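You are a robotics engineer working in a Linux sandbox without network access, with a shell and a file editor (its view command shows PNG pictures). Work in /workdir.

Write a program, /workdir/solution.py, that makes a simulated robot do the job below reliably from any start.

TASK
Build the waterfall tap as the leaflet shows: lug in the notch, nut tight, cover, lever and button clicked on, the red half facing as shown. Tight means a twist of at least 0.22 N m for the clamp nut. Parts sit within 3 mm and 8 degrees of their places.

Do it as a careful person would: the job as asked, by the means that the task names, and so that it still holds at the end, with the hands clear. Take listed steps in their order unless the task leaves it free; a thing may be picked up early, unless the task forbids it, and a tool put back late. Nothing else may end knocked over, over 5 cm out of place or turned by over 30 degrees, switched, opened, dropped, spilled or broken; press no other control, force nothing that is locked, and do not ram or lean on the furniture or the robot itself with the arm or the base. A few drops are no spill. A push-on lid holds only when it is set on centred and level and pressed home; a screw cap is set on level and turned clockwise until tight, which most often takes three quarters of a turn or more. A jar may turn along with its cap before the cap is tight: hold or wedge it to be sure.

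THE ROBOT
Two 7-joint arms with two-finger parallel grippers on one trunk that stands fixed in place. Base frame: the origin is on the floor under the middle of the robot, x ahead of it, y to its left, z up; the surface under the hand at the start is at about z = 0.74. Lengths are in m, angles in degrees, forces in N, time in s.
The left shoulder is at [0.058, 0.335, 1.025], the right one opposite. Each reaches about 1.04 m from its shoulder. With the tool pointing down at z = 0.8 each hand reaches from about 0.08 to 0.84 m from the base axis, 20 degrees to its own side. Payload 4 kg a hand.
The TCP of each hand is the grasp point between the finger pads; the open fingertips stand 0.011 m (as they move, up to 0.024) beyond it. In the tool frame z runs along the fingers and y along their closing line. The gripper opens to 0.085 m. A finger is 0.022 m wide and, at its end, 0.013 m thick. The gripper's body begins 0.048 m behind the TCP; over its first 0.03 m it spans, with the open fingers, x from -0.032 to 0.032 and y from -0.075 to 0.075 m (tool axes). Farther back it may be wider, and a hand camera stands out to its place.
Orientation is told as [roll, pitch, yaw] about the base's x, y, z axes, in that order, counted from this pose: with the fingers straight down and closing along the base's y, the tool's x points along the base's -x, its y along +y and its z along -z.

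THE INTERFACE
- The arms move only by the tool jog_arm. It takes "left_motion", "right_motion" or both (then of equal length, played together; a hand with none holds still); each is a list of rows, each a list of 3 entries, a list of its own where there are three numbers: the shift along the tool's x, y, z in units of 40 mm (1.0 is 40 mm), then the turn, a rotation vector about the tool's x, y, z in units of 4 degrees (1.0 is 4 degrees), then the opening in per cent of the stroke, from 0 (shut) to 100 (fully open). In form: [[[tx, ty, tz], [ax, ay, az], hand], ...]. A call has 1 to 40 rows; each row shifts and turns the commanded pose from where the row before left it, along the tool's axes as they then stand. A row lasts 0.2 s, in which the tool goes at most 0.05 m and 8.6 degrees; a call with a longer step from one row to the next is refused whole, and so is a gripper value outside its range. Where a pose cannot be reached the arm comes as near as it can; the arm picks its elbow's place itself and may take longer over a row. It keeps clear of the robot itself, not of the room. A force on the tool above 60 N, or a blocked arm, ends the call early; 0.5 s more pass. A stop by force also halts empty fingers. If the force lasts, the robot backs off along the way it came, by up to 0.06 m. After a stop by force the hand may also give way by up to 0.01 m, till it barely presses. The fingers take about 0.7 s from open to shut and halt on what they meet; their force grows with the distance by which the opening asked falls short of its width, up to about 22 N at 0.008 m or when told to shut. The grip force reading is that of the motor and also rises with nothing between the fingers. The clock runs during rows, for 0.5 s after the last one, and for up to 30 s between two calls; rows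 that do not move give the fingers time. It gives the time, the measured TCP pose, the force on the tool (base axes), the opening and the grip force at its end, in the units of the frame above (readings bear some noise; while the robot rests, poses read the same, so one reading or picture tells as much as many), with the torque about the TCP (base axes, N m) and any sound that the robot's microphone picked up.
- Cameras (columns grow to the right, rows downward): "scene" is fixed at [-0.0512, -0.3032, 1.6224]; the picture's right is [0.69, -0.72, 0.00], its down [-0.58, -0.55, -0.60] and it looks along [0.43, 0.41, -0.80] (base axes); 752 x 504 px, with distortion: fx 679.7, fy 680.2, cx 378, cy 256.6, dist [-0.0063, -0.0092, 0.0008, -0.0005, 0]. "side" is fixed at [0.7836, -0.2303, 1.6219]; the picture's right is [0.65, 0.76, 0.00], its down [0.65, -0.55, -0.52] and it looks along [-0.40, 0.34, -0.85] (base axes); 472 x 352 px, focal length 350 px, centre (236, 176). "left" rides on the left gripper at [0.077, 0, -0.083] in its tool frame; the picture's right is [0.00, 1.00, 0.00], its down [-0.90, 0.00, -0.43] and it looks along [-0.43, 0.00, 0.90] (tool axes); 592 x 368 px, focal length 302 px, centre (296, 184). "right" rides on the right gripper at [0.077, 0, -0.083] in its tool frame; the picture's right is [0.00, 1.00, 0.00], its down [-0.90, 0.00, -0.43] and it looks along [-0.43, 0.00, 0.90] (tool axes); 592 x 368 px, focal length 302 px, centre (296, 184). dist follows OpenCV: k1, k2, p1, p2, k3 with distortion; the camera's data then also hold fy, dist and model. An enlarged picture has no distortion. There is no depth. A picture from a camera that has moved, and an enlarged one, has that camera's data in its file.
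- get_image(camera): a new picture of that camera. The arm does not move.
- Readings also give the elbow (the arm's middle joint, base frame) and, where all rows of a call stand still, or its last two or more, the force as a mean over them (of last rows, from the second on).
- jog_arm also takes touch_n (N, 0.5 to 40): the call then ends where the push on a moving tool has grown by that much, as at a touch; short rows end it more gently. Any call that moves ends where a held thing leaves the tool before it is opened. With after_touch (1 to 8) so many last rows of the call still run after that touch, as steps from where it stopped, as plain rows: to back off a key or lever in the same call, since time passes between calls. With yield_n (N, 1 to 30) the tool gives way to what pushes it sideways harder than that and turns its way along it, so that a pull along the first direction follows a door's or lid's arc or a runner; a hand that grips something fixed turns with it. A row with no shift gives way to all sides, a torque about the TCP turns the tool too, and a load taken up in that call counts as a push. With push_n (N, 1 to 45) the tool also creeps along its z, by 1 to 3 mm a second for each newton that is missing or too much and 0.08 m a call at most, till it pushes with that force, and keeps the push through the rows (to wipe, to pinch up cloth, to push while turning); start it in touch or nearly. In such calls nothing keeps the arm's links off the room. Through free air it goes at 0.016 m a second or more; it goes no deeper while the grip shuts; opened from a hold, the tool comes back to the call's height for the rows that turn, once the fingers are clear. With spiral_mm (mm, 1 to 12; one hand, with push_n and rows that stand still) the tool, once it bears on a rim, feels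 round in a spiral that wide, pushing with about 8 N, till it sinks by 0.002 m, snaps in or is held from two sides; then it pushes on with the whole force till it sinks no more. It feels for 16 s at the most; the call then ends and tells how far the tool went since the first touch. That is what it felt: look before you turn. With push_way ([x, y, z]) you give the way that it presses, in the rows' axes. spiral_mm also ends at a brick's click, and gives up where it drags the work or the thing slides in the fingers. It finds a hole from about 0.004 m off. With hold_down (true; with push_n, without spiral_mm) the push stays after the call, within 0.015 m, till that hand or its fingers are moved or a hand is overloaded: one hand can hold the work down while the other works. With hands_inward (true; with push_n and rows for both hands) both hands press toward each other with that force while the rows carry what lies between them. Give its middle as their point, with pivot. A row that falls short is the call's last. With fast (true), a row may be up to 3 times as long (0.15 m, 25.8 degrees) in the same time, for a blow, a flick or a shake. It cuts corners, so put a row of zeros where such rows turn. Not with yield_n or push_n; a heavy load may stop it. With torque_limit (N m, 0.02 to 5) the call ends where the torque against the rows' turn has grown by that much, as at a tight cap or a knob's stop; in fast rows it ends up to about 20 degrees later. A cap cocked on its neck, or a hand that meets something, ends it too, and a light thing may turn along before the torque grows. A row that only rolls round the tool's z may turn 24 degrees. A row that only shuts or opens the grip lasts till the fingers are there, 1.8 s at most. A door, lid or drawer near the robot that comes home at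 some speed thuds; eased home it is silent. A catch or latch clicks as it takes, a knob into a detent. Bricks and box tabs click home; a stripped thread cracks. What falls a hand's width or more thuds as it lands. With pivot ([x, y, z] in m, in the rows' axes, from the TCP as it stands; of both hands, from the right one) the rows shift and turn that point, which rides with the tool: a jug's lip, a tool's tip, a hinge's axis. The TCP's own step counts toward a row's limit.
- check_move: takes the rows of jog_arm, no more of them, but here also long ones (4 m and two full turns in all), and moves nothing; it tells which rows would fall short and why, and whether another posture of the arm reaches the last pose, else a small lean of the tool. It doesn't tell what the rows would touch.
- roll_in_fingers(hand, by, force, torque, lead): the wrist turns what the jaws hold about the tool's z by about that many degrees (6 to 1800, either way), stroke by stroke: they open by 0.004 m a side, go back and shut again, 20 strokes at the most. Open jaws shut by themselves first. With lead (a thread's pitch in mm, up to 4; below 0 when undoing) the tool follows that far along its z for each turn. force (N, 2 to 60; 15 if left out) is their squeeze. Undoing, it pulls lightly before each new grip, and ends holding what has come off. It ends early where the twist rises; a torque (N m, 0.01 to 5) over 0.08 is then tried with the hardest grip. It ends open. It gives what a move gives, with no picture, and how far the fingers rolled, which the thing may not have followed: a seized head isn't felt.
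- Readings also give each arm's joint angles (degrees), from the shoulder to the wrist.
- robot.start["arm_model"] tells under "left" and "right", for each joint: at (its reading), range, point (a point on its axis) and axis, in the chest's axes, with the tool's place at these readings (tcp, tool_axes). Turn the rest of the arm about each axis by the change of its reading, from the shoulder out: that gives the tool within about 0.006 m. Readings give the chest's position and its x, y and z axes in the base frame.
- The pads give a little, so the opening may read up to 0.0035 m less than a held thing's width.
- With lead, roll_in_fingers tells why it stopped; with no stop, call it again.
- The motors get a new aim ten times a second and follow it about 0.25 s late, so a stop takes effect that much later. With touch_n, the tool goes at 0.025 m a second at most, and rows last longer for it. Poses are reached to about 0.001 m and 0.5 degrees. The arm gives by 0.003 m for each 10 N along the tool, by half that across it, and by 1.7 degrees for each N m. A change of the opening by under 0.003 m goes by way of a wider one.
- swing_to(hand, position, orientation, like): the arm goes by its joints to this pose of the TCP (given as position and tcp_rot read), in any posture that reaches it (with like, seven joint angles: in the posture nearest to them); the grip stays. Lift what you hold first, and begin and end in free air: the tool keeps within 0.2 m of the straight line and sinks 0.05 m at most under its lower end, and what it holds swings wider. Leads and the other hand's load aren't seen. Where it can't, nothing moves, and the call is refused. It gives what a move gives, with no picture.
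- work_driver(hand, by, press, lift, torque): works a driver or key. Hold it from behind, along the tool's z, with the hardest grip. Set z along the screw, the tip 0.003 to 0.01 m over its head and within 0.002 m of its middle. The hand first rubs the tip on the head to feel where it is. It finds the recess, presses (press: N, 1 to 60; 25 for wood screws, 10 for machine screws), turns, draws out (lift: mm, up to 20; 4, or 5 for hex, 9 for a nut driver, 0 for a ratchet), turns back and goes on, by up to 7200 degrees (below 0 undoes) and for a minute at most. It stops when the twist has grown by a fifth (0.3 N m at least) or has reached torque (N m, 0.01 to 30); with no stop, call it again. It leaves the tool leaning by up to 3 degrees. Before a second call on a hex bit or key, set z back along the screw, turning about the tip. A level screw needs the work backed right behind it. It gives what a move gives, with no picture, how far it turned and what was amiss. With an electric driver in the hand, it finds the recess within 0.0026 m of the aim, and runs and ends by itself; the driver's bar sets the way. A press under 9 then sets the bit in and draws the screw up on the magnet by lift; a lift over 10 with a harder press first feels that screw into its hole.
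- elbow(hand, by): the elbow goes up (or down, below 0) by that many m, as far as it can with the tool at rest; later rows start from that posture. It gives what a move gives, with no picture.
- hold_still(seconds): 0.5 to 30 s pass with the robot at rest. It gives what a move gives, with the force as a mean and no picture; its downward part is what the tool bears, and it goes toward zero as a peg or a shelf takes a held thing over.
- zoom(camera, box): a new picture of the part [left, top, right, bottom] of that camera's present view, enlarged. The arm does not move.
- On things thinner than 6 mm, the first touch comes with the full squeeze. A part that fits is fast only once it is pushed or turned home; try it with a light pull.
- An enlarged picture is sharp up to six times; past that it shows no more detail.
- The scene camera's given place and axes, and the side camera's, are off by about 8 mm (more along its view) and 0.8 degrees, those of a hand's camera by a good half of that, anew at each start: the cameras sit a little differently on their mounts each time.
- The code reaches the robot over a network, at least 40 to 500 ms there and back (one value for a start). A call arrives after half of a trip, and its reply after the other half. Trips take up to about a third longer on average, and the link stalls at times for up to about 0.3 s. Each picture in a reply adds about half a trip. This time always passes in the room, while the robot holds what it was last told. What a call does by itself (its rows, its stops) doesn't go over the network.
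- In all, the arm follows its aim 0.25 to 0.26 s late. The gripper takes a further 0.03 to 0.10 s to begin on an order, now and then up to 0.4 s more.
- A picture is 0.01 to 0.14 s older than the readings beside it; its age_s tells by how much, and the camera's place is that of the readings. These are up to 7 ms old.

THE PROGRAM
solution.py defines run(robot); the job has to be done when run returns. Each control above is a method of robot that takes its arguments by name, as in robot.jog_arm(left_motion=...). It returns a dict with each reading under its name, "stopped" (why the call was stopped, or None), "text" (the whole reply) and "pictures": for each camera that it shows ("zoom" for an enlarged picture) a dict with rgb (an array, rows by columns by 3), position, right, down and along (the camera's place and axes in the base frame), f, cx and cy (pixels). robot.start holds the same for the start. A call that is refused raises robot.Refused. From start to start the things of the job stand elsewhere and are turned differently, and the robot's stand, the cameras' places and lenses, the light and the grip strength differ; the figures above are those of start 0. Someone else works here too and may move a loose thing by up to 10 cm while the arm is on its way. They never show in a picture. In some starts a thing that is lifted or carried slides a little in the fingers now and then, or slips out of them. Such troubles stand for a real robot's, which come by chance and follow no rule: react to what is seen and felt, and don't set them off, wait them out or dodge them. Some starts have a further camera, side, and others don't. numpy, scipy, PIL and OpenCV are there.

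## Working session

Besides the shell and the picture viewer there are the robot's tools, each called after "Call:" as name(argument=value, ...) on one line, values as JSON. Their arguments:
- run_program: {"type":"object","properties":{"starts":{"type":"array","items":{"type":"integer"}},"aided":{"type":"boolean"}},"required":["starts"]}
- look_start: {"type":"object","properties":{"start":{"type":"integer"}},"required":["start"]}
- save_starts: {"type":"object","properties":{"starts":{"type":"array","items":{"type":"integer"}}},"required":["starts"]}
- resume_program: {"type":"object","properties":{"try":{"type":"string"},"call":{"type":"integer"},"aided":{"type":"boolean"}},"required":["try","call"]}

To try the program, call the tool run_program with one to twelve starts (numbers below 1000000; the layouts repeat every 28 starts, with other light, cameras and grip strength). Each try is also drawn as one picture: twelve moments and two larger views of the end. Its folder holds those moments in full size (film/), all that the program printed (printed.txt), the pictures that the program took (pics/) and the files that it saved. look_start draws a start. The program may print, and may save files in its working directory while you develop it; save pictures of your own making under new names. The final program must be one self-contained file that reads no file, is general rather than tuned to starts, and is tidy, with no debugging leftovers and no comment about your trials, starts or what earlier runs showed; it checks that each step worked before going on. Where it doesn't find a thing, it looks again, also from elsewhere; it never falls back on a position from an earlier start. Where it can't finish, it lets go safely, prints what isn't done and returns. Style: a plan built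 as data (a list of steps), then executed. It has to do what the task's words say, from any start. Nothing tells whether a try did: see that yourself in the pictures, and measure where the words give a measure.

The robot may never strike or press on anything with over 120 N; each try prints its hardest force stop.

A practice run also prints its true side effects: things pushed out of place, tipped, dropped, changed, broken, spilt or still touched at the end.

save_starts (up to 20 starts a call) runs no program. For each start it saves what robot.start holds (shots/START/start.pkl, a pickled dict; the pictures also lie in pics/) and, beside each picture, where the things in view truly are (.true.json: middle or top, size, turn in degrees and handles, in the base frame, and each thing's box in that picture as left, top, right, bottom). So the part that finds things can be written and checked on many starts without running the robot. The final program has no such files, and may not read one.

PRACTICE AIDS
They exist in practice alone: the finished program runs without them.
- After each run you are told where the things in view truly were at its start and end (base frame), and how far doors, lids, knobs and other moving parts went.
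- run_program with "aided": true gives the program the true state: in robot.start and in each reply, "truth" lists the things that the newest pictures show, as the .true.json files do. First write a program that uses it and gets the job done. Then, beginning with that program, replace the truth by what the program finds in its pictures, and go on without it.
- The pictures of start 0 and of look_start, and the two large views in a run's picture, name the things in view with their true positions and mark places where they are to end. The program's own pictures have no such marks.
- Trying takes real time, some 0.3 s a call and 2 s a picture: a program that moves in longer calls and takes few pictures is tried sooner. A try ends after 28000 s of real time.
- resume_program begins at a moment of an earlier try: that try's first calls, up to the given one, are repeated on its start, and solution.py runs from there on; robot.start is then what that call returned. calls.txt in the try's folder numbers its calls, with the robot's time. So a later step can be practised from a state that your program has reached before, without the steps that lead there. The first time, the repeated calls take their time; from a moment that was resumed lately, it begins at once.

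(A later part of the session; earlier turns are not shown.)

View /workdir/v/a.png

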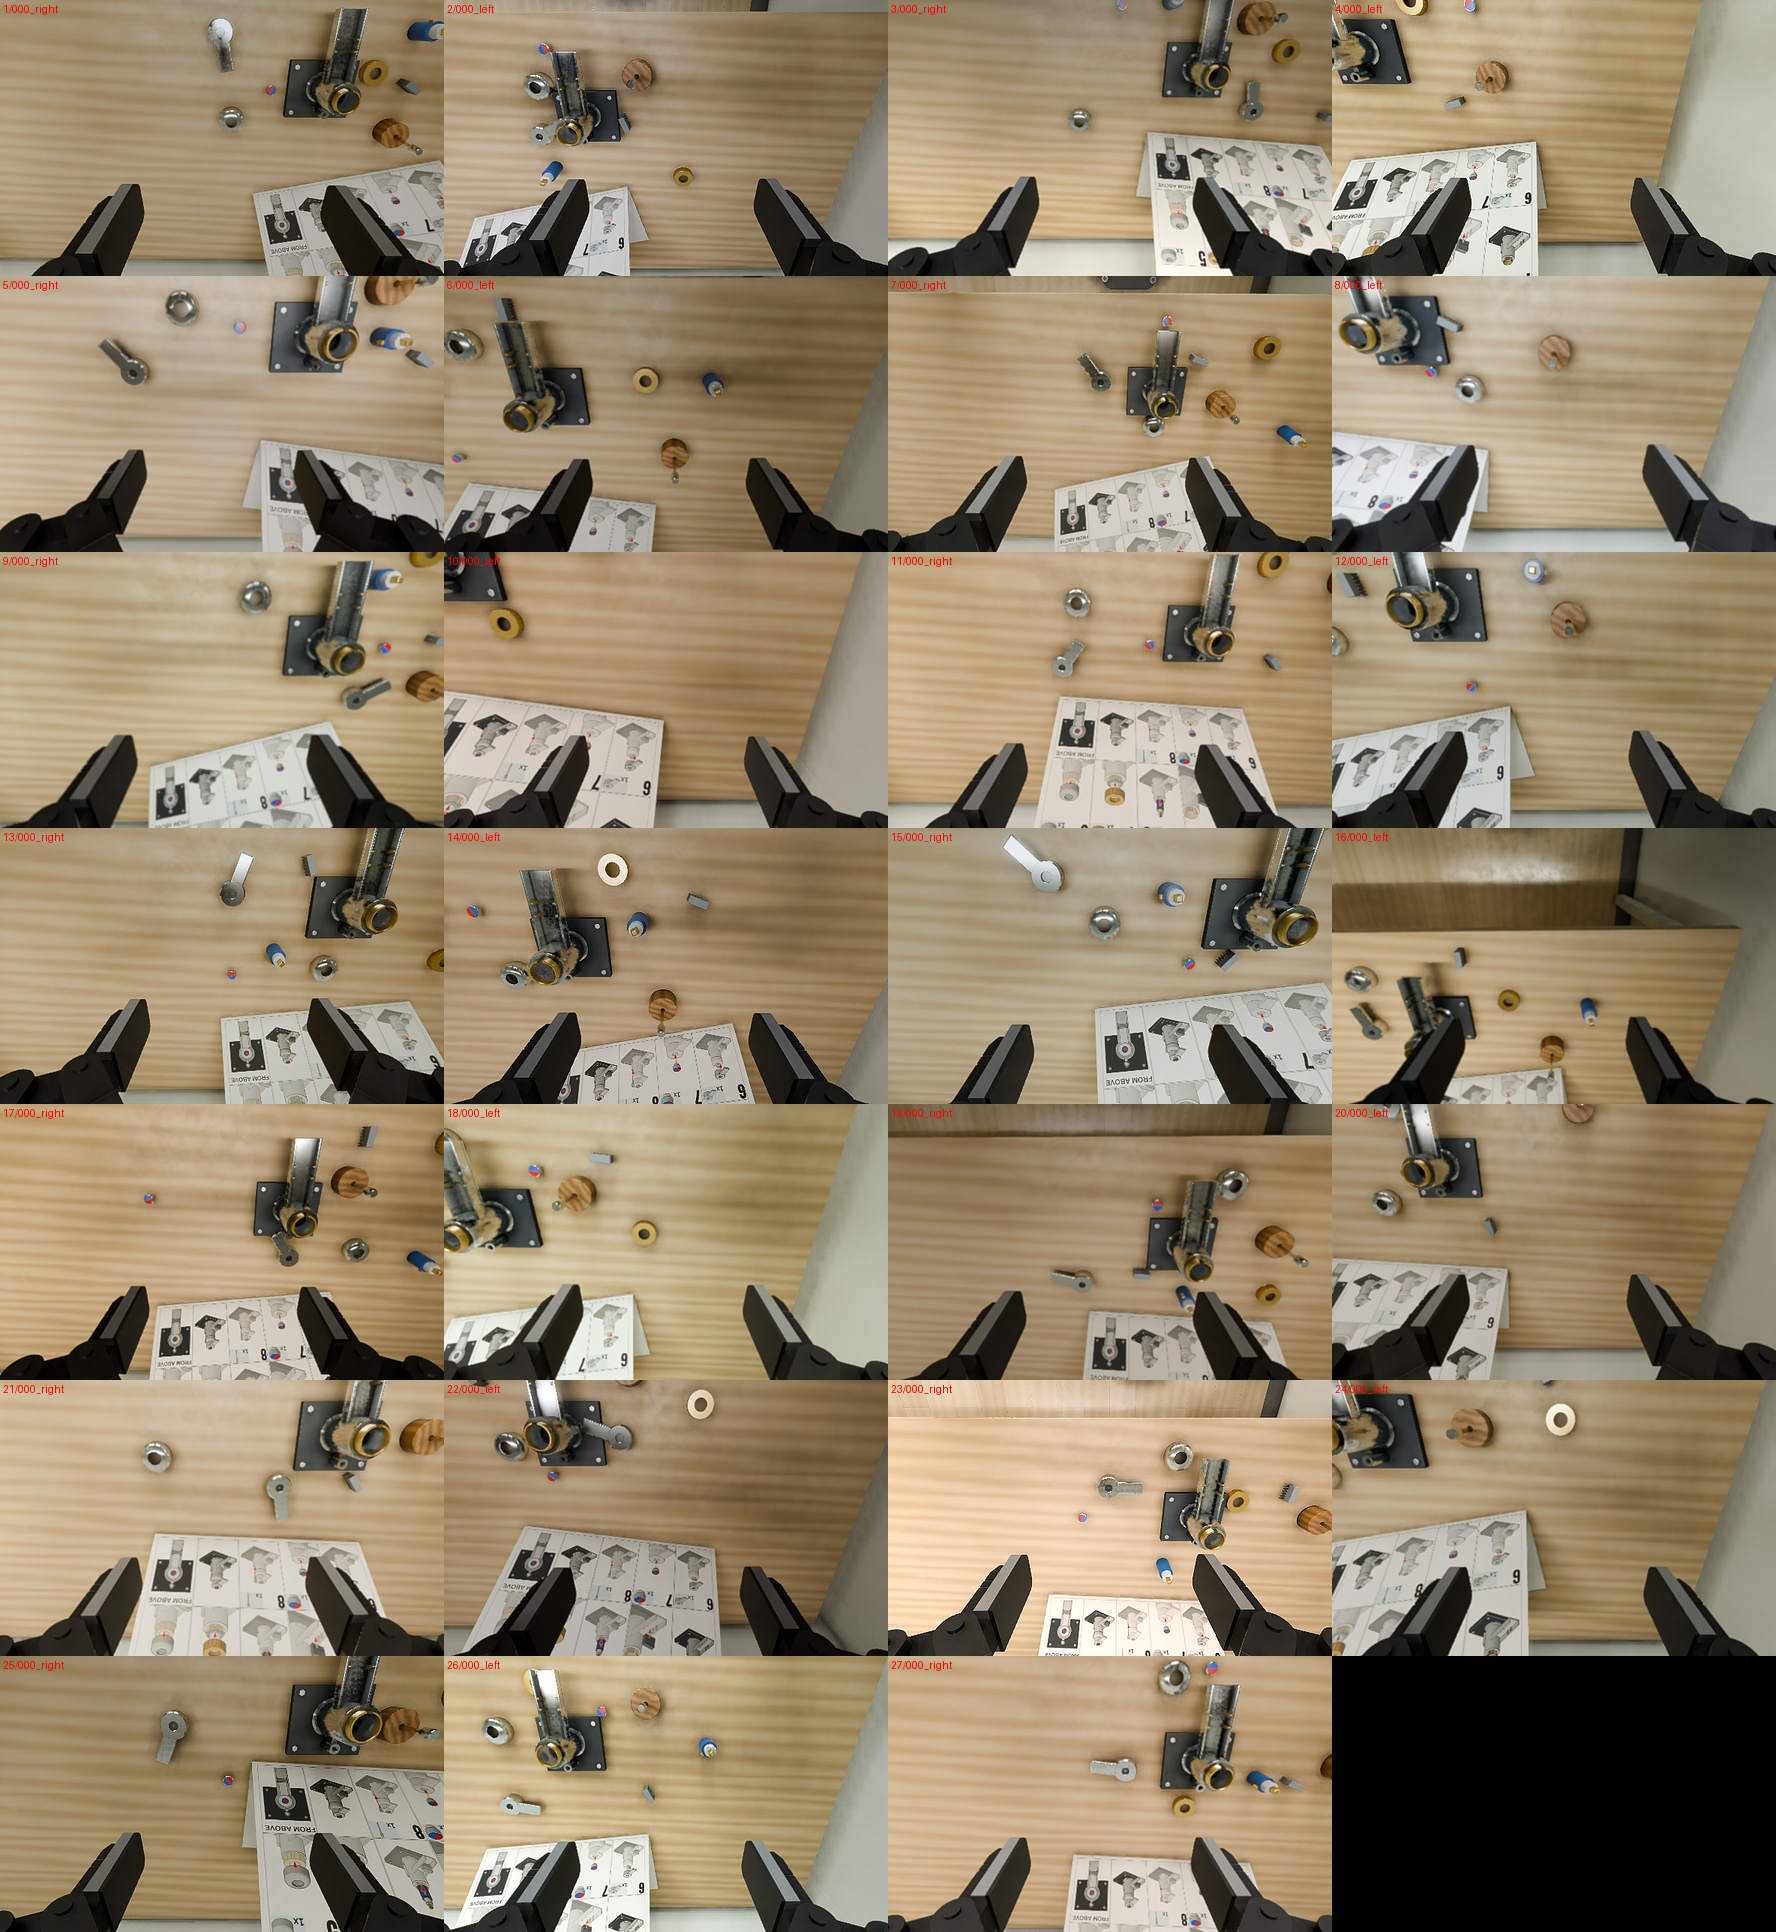

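```bash
cd /workdir; ls; ls dev runs; cat dev/base2.py; cat dev/rect.py
```

```text
dev
pics
runs
shots
solution.py
start0
v
dev:
ba0.py
base.py
base2.py
cal0.npy
m1.py
m2.py
mont.py
rect.py
scan.py

runs:
003_start7
004_start0
005_start0
006_start0
007_start0
008_start0
009_start0
010_start0
011_start0
012_start0
013_start0
014_start0
import numpy as np, cv2, pickle, time
from scipy.spatial.transform import Rotation as Rot
R0=np.diag([-1.,1.,-1.]); Z=0.74
def rpy2R(rpy): return Rot.from_euler('xyz',rpy,degrees=True).as_matrix()@R0
def down(yaw,pitch=0): return rpy2R([0,pitch,yaw])
CAMP=np.array([0.077,0,-0.083])
def ext(w): return np.sqrt(0.0572**2-(w/2-0.0049)**2)-0.0327
class Arm:
    def __init__(s,robot,h):
        s.r=robot; s.h=h; s.l=robot.start; s.open=min(100,s.l[h+'_grip_width']/0.085*100) if s.l[h+'_finger_force']<5 else 0
        s.sync(); s.yaw=s.l[h+'_tcp_rot'][2]
        if h=='left' and s.yaw<-85: s.yaw+=360
        if h=='right' and s.yaw>85: s.yaw-=360
    def pose(s): return np.array(s.l[s.h+'_position']),rpy2R(s.l[s.h+'_tcp_rot'])
    def sync(s,g=1):
        p,R=s.pose()
        if g==1: s.p,s.R=p,R
        else: s.p=s.p+g*(p-s.p); s.R=s.R@Rot.from_rotvec(g*Rot.from_matrix(s.R.T@R).as_rotvec()).as_matrix()
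    def jog(s,rows,**k):
        s.l=s.r.jog_arm(**{s.h+'_motion':rows},**k)
        if s.l['stopped'] or 'push_n' in k or 'yield_n' in k: s.sync()
        return s.l
    def rows(s,p,R,step,n=None):
        p=np.array(p,float); rv=Rot.from_matrix(s.R.T@R).as_rotvec()
        n=n or max(1,int(np.ceil(max(np.linalg.norm(p-s.p)/step,np.degrees(np.linalg.norm(rv))/8))))
        out=[[list(map(float,(s.R@Rot.from_rotvec(rv*i/n).as_matrix()).T@(p-s.p)/n/0.04)),list(map(float,np.degrees(rv)/n/4)),float(s.open)] for i in range(n)]
        s.p,s.R=p,R
        return out
    def go(s,p,yaw=None,step=0.04,**k):
        yaw=s.yaw if yaw is None else yaw
        n=int(np.ceil(abs(yaw-s.yaw)/150)) or 1; p0=s.p; rows=[]
        for i in range(1,n+1): rows+=s.rows(p0+(np.array(p)-p0)*i/n,down(s.yaw+(yaw-s.yaw)*i/n),step)
        s.yaw=yaw
        for i in range(0,len(rows),40): s.jog(rows[i:i+40],**k)
    def fine(s,p):
        p=np.array(p,float)
        s.go(p+[0,0,0.008])
        s.jog(s.rows(p+[0,0,0.002],down(s.yaw),0,8)); s.sync(0.8)
        s.jog(s.rows(p,down(s.yaw),0,5))
    def dz(s,d,n,**k): return s.jog(s.rows(s.p-[0,0,d],s.R,0,n),**k)
    def still(s,n=3,**k): return s.jog([[[0,0,0],[0,0,0],float(s.open)]]*n,**k)
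    def grip(s,w): s.open=min(100,w/0.085*100); s.still(1)
    def show(s,tag):
        l=s.l;h=s.h
        known=('time_s','left_','right_','chest','left joints','right joints','stopped in')
        ex=' | '.join(x for x in l['text'].split('\n') if not x.startswith(known))
        print(f"{tag:8s} t{l['time_s']:.0f}",np.round((np.array(l[h+'_position'])-[0,0,0.74])*1e3,1).tolist(),l[h+'_tcp_rot'],'F',l[h+'_wrist_force'],'T',l[h+'_ft_torque'],'w',round(l[h+'_grip_width']*1e3,1),l[h+'_finger_force'],'|',(l['stopped'] or '').split('; the commanded')[0],'|',ex)
    def zoom(s,P=None,z=2.5):
        p,R=s.pose()
        if P is None: P=p+R@[0,0,0.03]
        c=p+R@CAMP; ax=R@np.array([[0,1,0],[-0.9026,0,-0.4306],[-0.4306,0,0.9026]]).T
        q=ax.T@(np.array(P)-c); u=296+301.5*q[0]/q[2]; v=184+301.5*q[1]/q[2]
        w,hh=296/z,184/z
        u=np.clip(u,w,592-w); v=np.clip(v,hh,368-hh)
        return s.r.zoom(camera=s.h,box=[int(round(u-w)),int(round(v-hh)),int(round(u+w)),int(round(v+hh))])
    def truth(s,*names):
        r=s.zoom()
        for t in r['truth']:
            if any(n in t['name'] for n in names): print('   TRUE',t['name'],t['centre'],t['yaw'],t['tilt'],t['foot_top_z'])
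    def pick(s,xy,yaw,w,tip,safe=0.95):
        s.go([*s.p[:2],safe]); s.open=min(100,(w+0.02)/0.085*100)
        s.go([*xy,safe],yaw); s.fine([*xy,Z+tip+ext(w)]); s.grip(0); s.show('grip'); s.go([*xy,safe])
    def over(s,xy,yaw,z):
        s.go([*xy,s.p[2]],yaw); s.fine([*xy,z]); s.show('over')
    def curve(s,d,n,fmax=25):
        for i in range(n):
            s.jog(s.rows(s.p-[0,0,d],s.R,0,2)+[[[0,0,0],[0,0,0],float(s.open)]]*3); s.show(f'c{(s.p[2]-Z)*1e3:.1f}')
            if s.l[s.h+'_wrist_force'][2]>fmax: break
    def release(s,w,*names):
        s.grip(w+0.012); s.sync(); s.show('open'); s.truth(*names); s.dz(-0.06,3)
TAP=np.array([0.4552,0.01965])
import pickle,numpy as np,cv2,json
def rect(pic,x0,x1,y0,y1,res,z=0.74):
    xs=np.arange(x1,x0,-res); ys=np.arange(y1,y0,-res); X,Y=np.meshgrid(xs,ys,indexing='ij')
    q=(np.stack([X,Y,0*X+z],-1)-pic['position'])@np.array([pic['right'],pic['down'],pic['along']]).T
    u=pic['cx']+pic['f']*q[...,0]/q[...,2]; v=pic['cy']+pic['f']*q[...,1]/q[...,2]; u[q[...,2]<0]=-5
    return cv2.remap(pic['rgb'],u.astype(np.float32),v.astype(np.float32),1)
if __name__=='__main__':
    tiles=[]
    for s in range(28):
        d=pickle.load(open(f'shots/{s}/start.pkl','rb'))
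        k=(0.1,1.1,-0.5,0.8,0.003)
        im=rect(d['scene'],*k); L=rect(d['left'],*k); Rr=rect(d['right'],*k)
        W=im.shape[1]; m=(L.max(2)>0)&(np.arange(W)<0.8/0.003)[None]; im[m]=L[m]; m=(Rr.max(2)>0)&(np.arange(W)>=0.8/0.003)[None]; im[m]=Rr[m]
        for y in (0.6,0.4,0,-0.4): cv2.line(im,(int((0.8-y)/0.003),0),(int((0.8-y)/0.003),12),(255,0,0),1)
        for x in (0.2,0.4,0.6,0.8,1.0): cv2.line(im,(0,int((1.1-x)/0.003)),(12,int((1.1-x)/0.003)),(255,0,0),1)
        for sy in (0.335,-0.335): cv2.circle(im,(int((0.8-sy)/0.003),int((1.1-0.058)/0.003)),int(0.72/0.003),(0,255,0),1)
        cv2.putText(im,str(s),(20,30),0,0.8,(255,0,255),2); tiles.append(im)
        print(s,d['left_position'],d['left_tcp_rot'],d['right_position'],d['right_tcp_rot'],d['left_elbow'],d['chest position'],'side' in d)
    M=np.vstack([np.hstack(tiles[i:i+4]) for i in range(0,28,4)]); cv2.imwrite('v/a.png',M[:,:,::-1])
```

```bash
cd /workdir; cat dev/ba0.py; cat dev/scan.py; cat dev/mont.py; cat shots/0/pics/*scene*.true.json | head -80
```

```text
import numpy as np, cv2, pickle, glob, json
from scipy.optimize import least_squares
from scipy.spatial.transform import Rotation as Rot
def load(run):
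    log=pickle.load(open(f'{run}/log.pkl','rb'))
    fs=sorted(glob.glob(f'{run}/pics/*zoom.png'))
    assert len(fs)==len(log),(len(fs),len(log))
    for l,f in zip(log,fs):
        l['pic']['rgb']=cv2.imread(f)[:,:,::-1].copy(); l['file']=f
    return log
def cam(pic,cal):
    A=np.array([pic['right'],pic['down'],pic['along']],float).T
    U,_,V=np.linalg.svd(A); A=U@V
    return np.array(pic['position'])+A@cal[:3], A@Rot.from_rotvec(cal[3:6]).as_matrix()
def proj(pic,cal,P):
    c,A=cam(pic,cal); q=(np.atleast_2d(P)-c)@A
    f=pic['f']*(1+(cal[6] if len(cal)>6 else 0))
    return np.c_[pic['cx']+f*q[:,0]/q[:,2],pic['cy']+f*q[:,1]/q[:,2]]
def back(pic,cal,uv,z):
    c,A=cam(pic,cal); uv=np.atleast_2d(uv); f=pic['f']*(1+(cal[6] if len(cal)>6 else 0))
    d=np.c_[(uv[:,0]-pic['cx'])/f,(uv[:,1]-pic['cy'])/f,np.ones(len(uv))]@A.T
    return c+d*((z-c[2])/d[:,2])[:,None]
if __name__=='__main__':
    log=load('runs/006_start0')
    cal=np.zeros(6)
    views=log[0::3]
    B=back(views[0]['pic'],cal,[[201,101],[398,101],[398,270],[201,270]],0.752)
    print(B)
    obs=[]
    for i,l in enumerate(views):
        pic=l['pic']; g=cv2.cvtColor(pic['rgb'],cv2.COLOR_RGB2GRAY).astype(np.float32)
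        for j,uv in enumerate(proj(pic,cal,B)):
            u,v=np.round(uv).astype(int); r=30
            if u<r or v<r or u>592-r or v>368-r: continue
            w=g[v-r:v+r,u-r:u+r]
            best=None
            for th in (110,130,150,170):
                n,lab,st,ce=cv2.connectedComponentsWithStats((w>th).astype(np.uint8))
                for k in range(1,n):
                    x,y,ww,hh,a=st[k]
                    if x==0 or y==0 or x+ww==2*r or y+hh==2*r or a<130 or a>380 or a/(ww*hh)<0.62 or max(ww,hh)/min(ww,hh)>1.35: continue
                    best=(k,lab,th)
                if best:break
            if best:
                k,lab,th=best
                hi=np.median(w[lab==k]); lo=np.median(w[(cv2.dilate((lab==k).astype(np.uint8),np.ones((9,9)))>0)&(cv2.dilate((lab==k).astype(np.uint8),np.ones((5,5)))==0)])
                m=np.clip((w-lo)/(hi-lo)*2-0.7,0,1)*(cv2.dilate((lab==k).astype(np.uint8),np.ones((5,5)))>0)
                yy,xx=np.mgrid[:2*r,:2*r]
                obs.append((i,j,np.array([(m*xx).sum()/m.sum()+u-r,(m*yy).sum()/m.sum()+v-r])))
    print(len(obs))
    for nf in (6,7):
      for off in (0,0.5):
        def res(x):
            c=x[12:]; Bq=x[:12].reshape(4,3)
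            return np.concatenate([proj(views[i]['pic'],c,Bq[j])[0]-uv-off for i,j,uv in obs])
        s=least_squares(res,np.r_[B.ravel(),np.zeros(nf)],loss='soft_l1',f_scale=0.5,x_scale=1e-3)
        print(np.round(s.x[:12].reshape(4,3),4)); print('cal mm',s.x[12:15]*1e3,'deg',np.degrees(s.x[15:18]),s.x[18:], 'rms',np.sqrt(np.mean(s.fun**2)))
    for (i,j,uv),r in zip(obs,s.fun.reshape(-1,2)): print(i,j,np.round(r,2),end='; ')
    np.save('dev/cal0.npy',s.x)
import sys; sys.path.insert(0,'dev')
from ba0 import *
from scipy.ndimage import map_coordinates, maximum_filter
def grads(pic,s=1.0):
    if 'G' not in pic:
        im=np.sqrt(cv2.GaussianBlur(pic['rgb'].astype(np.float32),(0,0),s))
        pic['G']=(cv2.Sobel(im,cv2.CV_32F,1,0)/8,cv2.Sobel(im,cv2.CV_32F,0,1)/8)
    return pic['G']
def score(pic,cal,P,T):
    uv=proj(pic,cal,P); t=proj(pic,cal,P+T*1e-4)-uv; t/=np.linalg.norm(t,axis=1)[:,None]+1e-12
    gx,gy=grads(pic); u=uv[:,0].astype(np.float32); v=uv[:,1].astype(np.float32)
    ok=(u>1)&(v>1)&(u<gx.shape[1]-2)&(v<gx.shape[0]-2)
    n=len(u); m=int(np.ceil(n/1000))*1000; U=np.resize(u,m).reshape(-1,1000); V=np.resize(v,m).reshape(-1,1000)
    a=cv2.remap(gx,U,V,1).reshape(-1,3)[:n]; b=cv2.remap(gy,U,V,1).reshape(-1,3)[:n]
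    gn=np.linalg.norm(a*t[:,1:2]-b*t[:,0:1],axis=1); gt=np.linalg.norm(a*t[:,0:1]+b*t[:,1:2],axis=1)
    return np.tanh(np.clip(gn-gt,0,None)/0.6)*ok
def peaks(S,axes,k=8,size=7):
    idx=np.argwhere(S==maximum_filter(S,size)); idx=sorted(idx,key=lambda i:-S[tuple(i)])[:k]
    for i in idx: print('   ',[round(float(a[j])*1000,2) for a,j in zip(axes,i)],round(float(S[tuple(i)]),3))
def circles(pics,cal,c,zs,rs,k=8,n=48):
    a=np.arange(n)*2*np.pi/n; Z,R,A=np.meshgrid(zs,rs,a,indexing='ij')
    P=np.c_[c[0]+(R*np.cos(A)).ravel(),c[1]+(R*np.sin(A)).ravel(),Z.ravel()]; T=np.c_[-np.sin(A).ravel(),np.cos(A).ravel(),0*A.ravel()]
    S=sum(score(p,cal,P,T) for p in pics).reshape(Z.shape).mean(2)/len(pics)
    peaks(S,(zs-0.74,rs),k); return S
def lines(pics,cal,o,d,e,ts,zs,es,k=8):
    Z,E,Tt=np.meshgrid(zs,es,ts,indexing='ij')
    P=np.array([o[0],o[1],0])+Tt.ravel()[:,None]*d+E.ravel()[:,None]*e+Z.ravel()[:,None]*[0,0,1]
    S=sum(score(p,cal,P,np.tile(d,(len(P),1))) for p in pics).reshape(Z.shape).mean(2)/len(pics)
    peaks(S,(zs-0.74,es),k); return S
def tri(obs,cal):
    A=np.zeros((3,3));b=np.zeros(3)
    for pic,uv in obs:
        c,_=cam(pic,cal); d=back(pic,cal,uv,0.7)[0]-c; d/=np.linalg.norm(d); M=np.eye(3)-np.outer(d,d); A+=M;b+=M@c
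    P=np.linalg.solve(A,b); return P,[np.round(proj(p,cal,P)[0]-uv,1) for p,uv in obs]
import sys,glob
from PIL import Image, ImageDraw
def mont(fs,out,cols=3,scale=1.0,label=True):
    ims=[Image.open(f).convert('RGB') for f in fs]
    w=int(max(i.size[0] for i in ims)*scale);h=int(max(i.size[1] for i in ims)*scale)
    rows=(len(ims)+cols-1)//cols
    M=Image.new('RGB',(w*cols,h*rows))
    for j,(i,f) in enumerate(zip(ims,fs)):
        if scale!=1: i=i.resize((int(i.size[0]*scale),int(i.size[1]*scale)),Image.LANCZOS)
        if label: ImageDraw.Draw(i).text((3,3),'/'.join(f.split('/')[-3:]).replace('/pics','').replace('.png',''),fill=(255,0,0))
        M.paste(i,((j%cols)*w,(j//cols)*h))
    M.save(out)
if __name__=='__main__':
    out=sys.argv[1]; cols=int(sys.argv[2]); sc=float(sys.argv[3]); mont(sys.argv[4:],out,cols,sc)
{"time_s": 0.0, "things": [{"name": "flow comb", "centre": [0.295, 0.2, 0.753], "size": [0.032, 0.012, 0.027], "yaw": 92.0, "tilt": 0, "foot_top_z": [0.74, 0.767], "box": [284, 262, 306, 286]}, {"name": "tap cartridge", "centre": [0.467, 0.247, 0.775], "size": [0.03, 0.033, 0.071], "yaw": -143.0, "tilt": 0, "foot_top_z": [0.74, 0.811], "box": [341, 172, 362, 209]}, {"name": "pop-up rod", "centre": [0.356, 0.142, 0.79], "size": [0.014, 0.014, 0.092], "yaw": -96.0, "tilt": 2, "foot_top_z": [0.744, 0.836], "box": [343, 236, 353, 266]}, {"name": "clamp nut", "centre": [0.461, 0.133, 0.748], "size": [0.045, 0.044, 0.016], "yaw": 142.0, "tilt": 0, "foot_top_z": [0.74, 0.756], "box": [385, 225, 413, 252]}, {"name": "dome cover", "centre": [0.345, -0.045, 0.753], "size": [0.05, 0.05, 0.026], "yaw": -2.0, "tilt": 0, "foot_top_z": [0.74, 0.766], "box": [417, 333, 454, 370]}, {"name": "mixer lever", "centre": [0.366, -0.18, 0.752], "size": [0.044, 0.088, 0.024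], "yaw": -74.0, "tilt": 0, "foot_top_z": [0.74, 0.764], "box": [503, 371, 545, 430]}, {"name": "red and blue index button", "centre": [0.589, -0.237, 0.747], "size": [0.019, 0.019, 0.014], "yaw": 7.0, "tilt": 0, "foot_top_z": [0.74, 0.754], "box": [634, 317, 649, 331]}, {"name": "rod stand", "centre": [0.356, 0.143, 0.756], "size": [0.054, 0.054, 0.032], "yaw": -96.0, "tilt": 0, "foot_top_z": [0.74, 0.772], "box": [330, 251, 366, 290]}, {"name": "leaflet", "centre": [0.719, 0.07, 0.873], "size": [0.42, 0.193, 0.265], "yaw": -96.0, "tilt": 0, "foot_top_z": [0.74, 1.005], "box": [404, -3, 643, 281]}]}
```

```bash
cd /workdir; sed -i "s/rect(d\['scene'\]/rect(d['pictures']['scene']/; s/rect(d\['left'\]/rect(d['pictures']['left']/; s/rect(d\['right'\]/rect(d['pictures']['right']/; s/'side' in d)/'side' in d['pictures'])/" dev/rect.py; python3 dev/rect.py
```

```text
0 [0.4243, 0.1774, 1.0741] [0.0, 0.0, 0.0] [0.4193, -0.1889, 1.0694] [0.1, -0.1, -0.1] [0.1954, 0.3868, 1.4201] [-0.0001, 0.0001, 1.0246] True
1 [0.4137, 0.2008, 1.0787] [0.0, 0.0, 0.0] [0.431, -0.1602, 1.1078] [0.0, 0.0, 0.0] [0.1436, 0.3561, 1.4357] [-0.0001, -0.0002, 1.0247] True
2 [0.4221, 0.1828, 1.1107] [-0.1, -0.1, 0.0] [0.4448, -0.1169, 1.0645] [0.0, 0.0, -0.1] [0.1854, 0.3937, 1.4192] [0.0, 0.0001, 1.0246] True
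3 [0.4183, 0.1907, 1.136] [0.0, 0.0, -0.1] [0.4132, -0.2015, 1.1377] [0.1, -0.1, -0.1] [0.1414, 0.3358, 1.4388] [0.0, 0.0001, 1.0247] True
4 [0.4492, 0.3061, 1.1018] [0.0, 0.0, 0.0] [0.4525, -0.0805, 1.094] [0.0, 0.0, -0.1] [0.1428, 0.3839, 1.4342] [0.0001, -0.0001, 1.0249] True
5 [0.4733, 0.2669, 1.0705] [0.0, 0.0, 0.0] [0.4428, -0.1236, 1.0403] [0.0, 0.0, 0.0] [0.2007, 0.4223, 1.4119] [0.0, -0.0001, 1.0248] True
6 [0.4923, 0.2298, 1.0518] [0.0, 0.0, 0.0] [0.4144, -0.1999, 1.0979] [0.0, 0.0, 0.0] [0.2052, 0.3438, 1.4202] [0.0001, 0.0, 1.0249] True
7 [0.4996, 0.3792, 1.0467] [0.0, 0.0, 0.0] [0.368, -0.0779, 1.1341] [0.0, 0.0, 0.0] [0.2342, 0.5478, 1.3384] [0.0001, 0.0, 1.0248] True
8 [0.4428, 0.1238, 1.0699] [0.0, 0.0, 0.0] [0.4188, -0.19, 1.1367] [0.1, -0.1, -0.1] [0.1994, 0.3195, 1.4207] [0.0001, -0.0001, 1.0247] True
9 [0.4194, 0.1882, 1.0886] [0.0, 0.0, -0.1] [0.4787, -0.2579, 1.0743] [0.0, 0.0, -0.1] [0.1508, 0.344, 1.4344] [-0.0001, -0.0001, 1.0248] True
10 [0.5238, 0.3293, 1.0316] [0.0, 0.0, 0.0] [0.4467, -0.1093, 1.1211] [0.0, 0.0, -0.1] [0.2351, 0.221, 1.3938] [0.0001, -0.0, 1.0247] True
11 [0.4313, 0.3311, 1.0639] [0.0, -0.1, 0.0] [0.4485, -0.1008, 1.1234] [0.0, 0.0, 0.0] [0.2014, 0.5409, 1.3578] [-0.0002, 0.0002, 1.0247] True
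12 [0.4504, 0.0922, 1.0492] [0.0, 0.0, 0.0] [0.4593, -0.2906, 1.0372] [0.0, -0.1, 0.0] [0.2165, 0.2938, 1.4107] [0.0, -0.0001, 1.0246] True
13 [0.4518, 0.0845, 1.08] [0.0, 0.0, 0.0] [0.453, -0.3005, 1.0758] [0.0, 0.0, -0.1] [0.2076, 0.2849, 1.4167] [-0.0001, -0.0001, 1.0246] True
14 [0.4396, 0.1344, 1.0448] [0.0, 0.0, -0.1] [0.5087, -0.191, 1.0479] [0.0, 0.0, 0.0] [0.2093, 0.3405, 1.4194] [-0.0001, 0.0, 1.0247] True
15 [0.4074, 0.213, 1.1351] [0.0, 0.0, 0.0] [0.5088, -0.1911, 1.0313] [0.0, 0.0, 0.0] [0.1164, 0.3308, 1.4415] [-0.0001, -0.0, 1.0248] True
16 [0.4326, 0.1562, 1.0609] [0.0, 0.0, 0.0] [0.4159, -0.1954, 1.0966] [0.0, 0.0, 0.0] [0.1796, 0.3324, 1.4286] [0.0002, 0.0002, 1.0247] True
17 [0.4298, 0.1633, 1.0832] [0.0, 0.0, 0.0] [0.4098, -0.2084, 1.0923] [0.0, 0.0, -0.1] [0.1686, 0.3335, 1.43] [0.0001, 0.0001, 1.0251] True
18 [0.4989, 0.2159, 1.0552] [0.0, 0.0, 0.0] [0.4975, -0.2192, 1.0302] [0.0, -0.1, -0.1] [0.2362, 0.3823, 1.4059] [0.0001, 0.0003, 1.0247] True
19 [0.4132, 0.2015, 1.094] [0.0, 0.0, 0.0] [0.4458, -0.1128, 1.0665] [0.0, 0.0, 0.0] [0.1721, 0.4025, 1.4284] [-0.0, -0.0001, 1.0247] True
20 [0.4267, 0.1716, 1.1144] [0.0, 0.0, 0.0] [0.4355, -0.1466, 1.0554] [0.0, 0.0, 0.0] [0.1634, 0.345, 1.4319] [0.0, 0.0001, 1.0247] True
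21 [0.4505, 0.3048, 1.054] [0.0, -0.1, 0.0] [0.4445, -0.1176, 1.0651] [0.0, 0.0, 0.0] [0.2269, 0.5266, 1.3569] [0.0001, 0.0001, 1.0247] True
22 [0.4511, 0.0893, 1.1028] [0.0, 0.0, 0.0] [0.4707, -0.3781, 1.0596] [0.0, -0.1, 0.0] [0.2097, 0.2892, 1.4177] [-0.0002, 0.0, 1.0248] True
23 [0.4007, 0.226, 1.1051] [0.0, 0.0, 0.0] [0.4331, -0.1543, 1.0956] [0.0, 0.0, 0.0] [0.1115, 0.3456, 1.4422] [0.0002, -0.0001, 1.0248] True
24 [0.5057, 0.1986, 1.0544] [0.0, 0.0, 0.0] [0.3849, -0.2519, 1.111] [0.0, -0.1, -0.1] [0.2345, 0.3542, 1.4026] [0.0, -0.0, 1.0247] True
25 [0.4269, 0.1705, 1.11] [0.0, 0.0, 0.0] [0.4834, -0.2485, 1.0542] [0.0, 0.0, -0.1] [0.1695, 0.3516, 1.432] [-0.0001, -0.0001, 1.0247] True
26 [0.4319, 0.1573, 1.1294] [0.0, -0.2, 0.0] [0.4267, -0.1715, 1.1358] [0.0, 0.0, -0.1] [0.1666, 0.3293, 1.4317] [-0.0, -0.0001, 1.0249] True
27 [0.4472, 0.1074, 1.1119] [0.0, 0.0, 0.0] [0.4591, -0.2911, 1.0811] [0.0, 0.0, -0.1] [0.1997, 0.2986, 1.4224] [0.0, 0.0001, 1.0247] True
```

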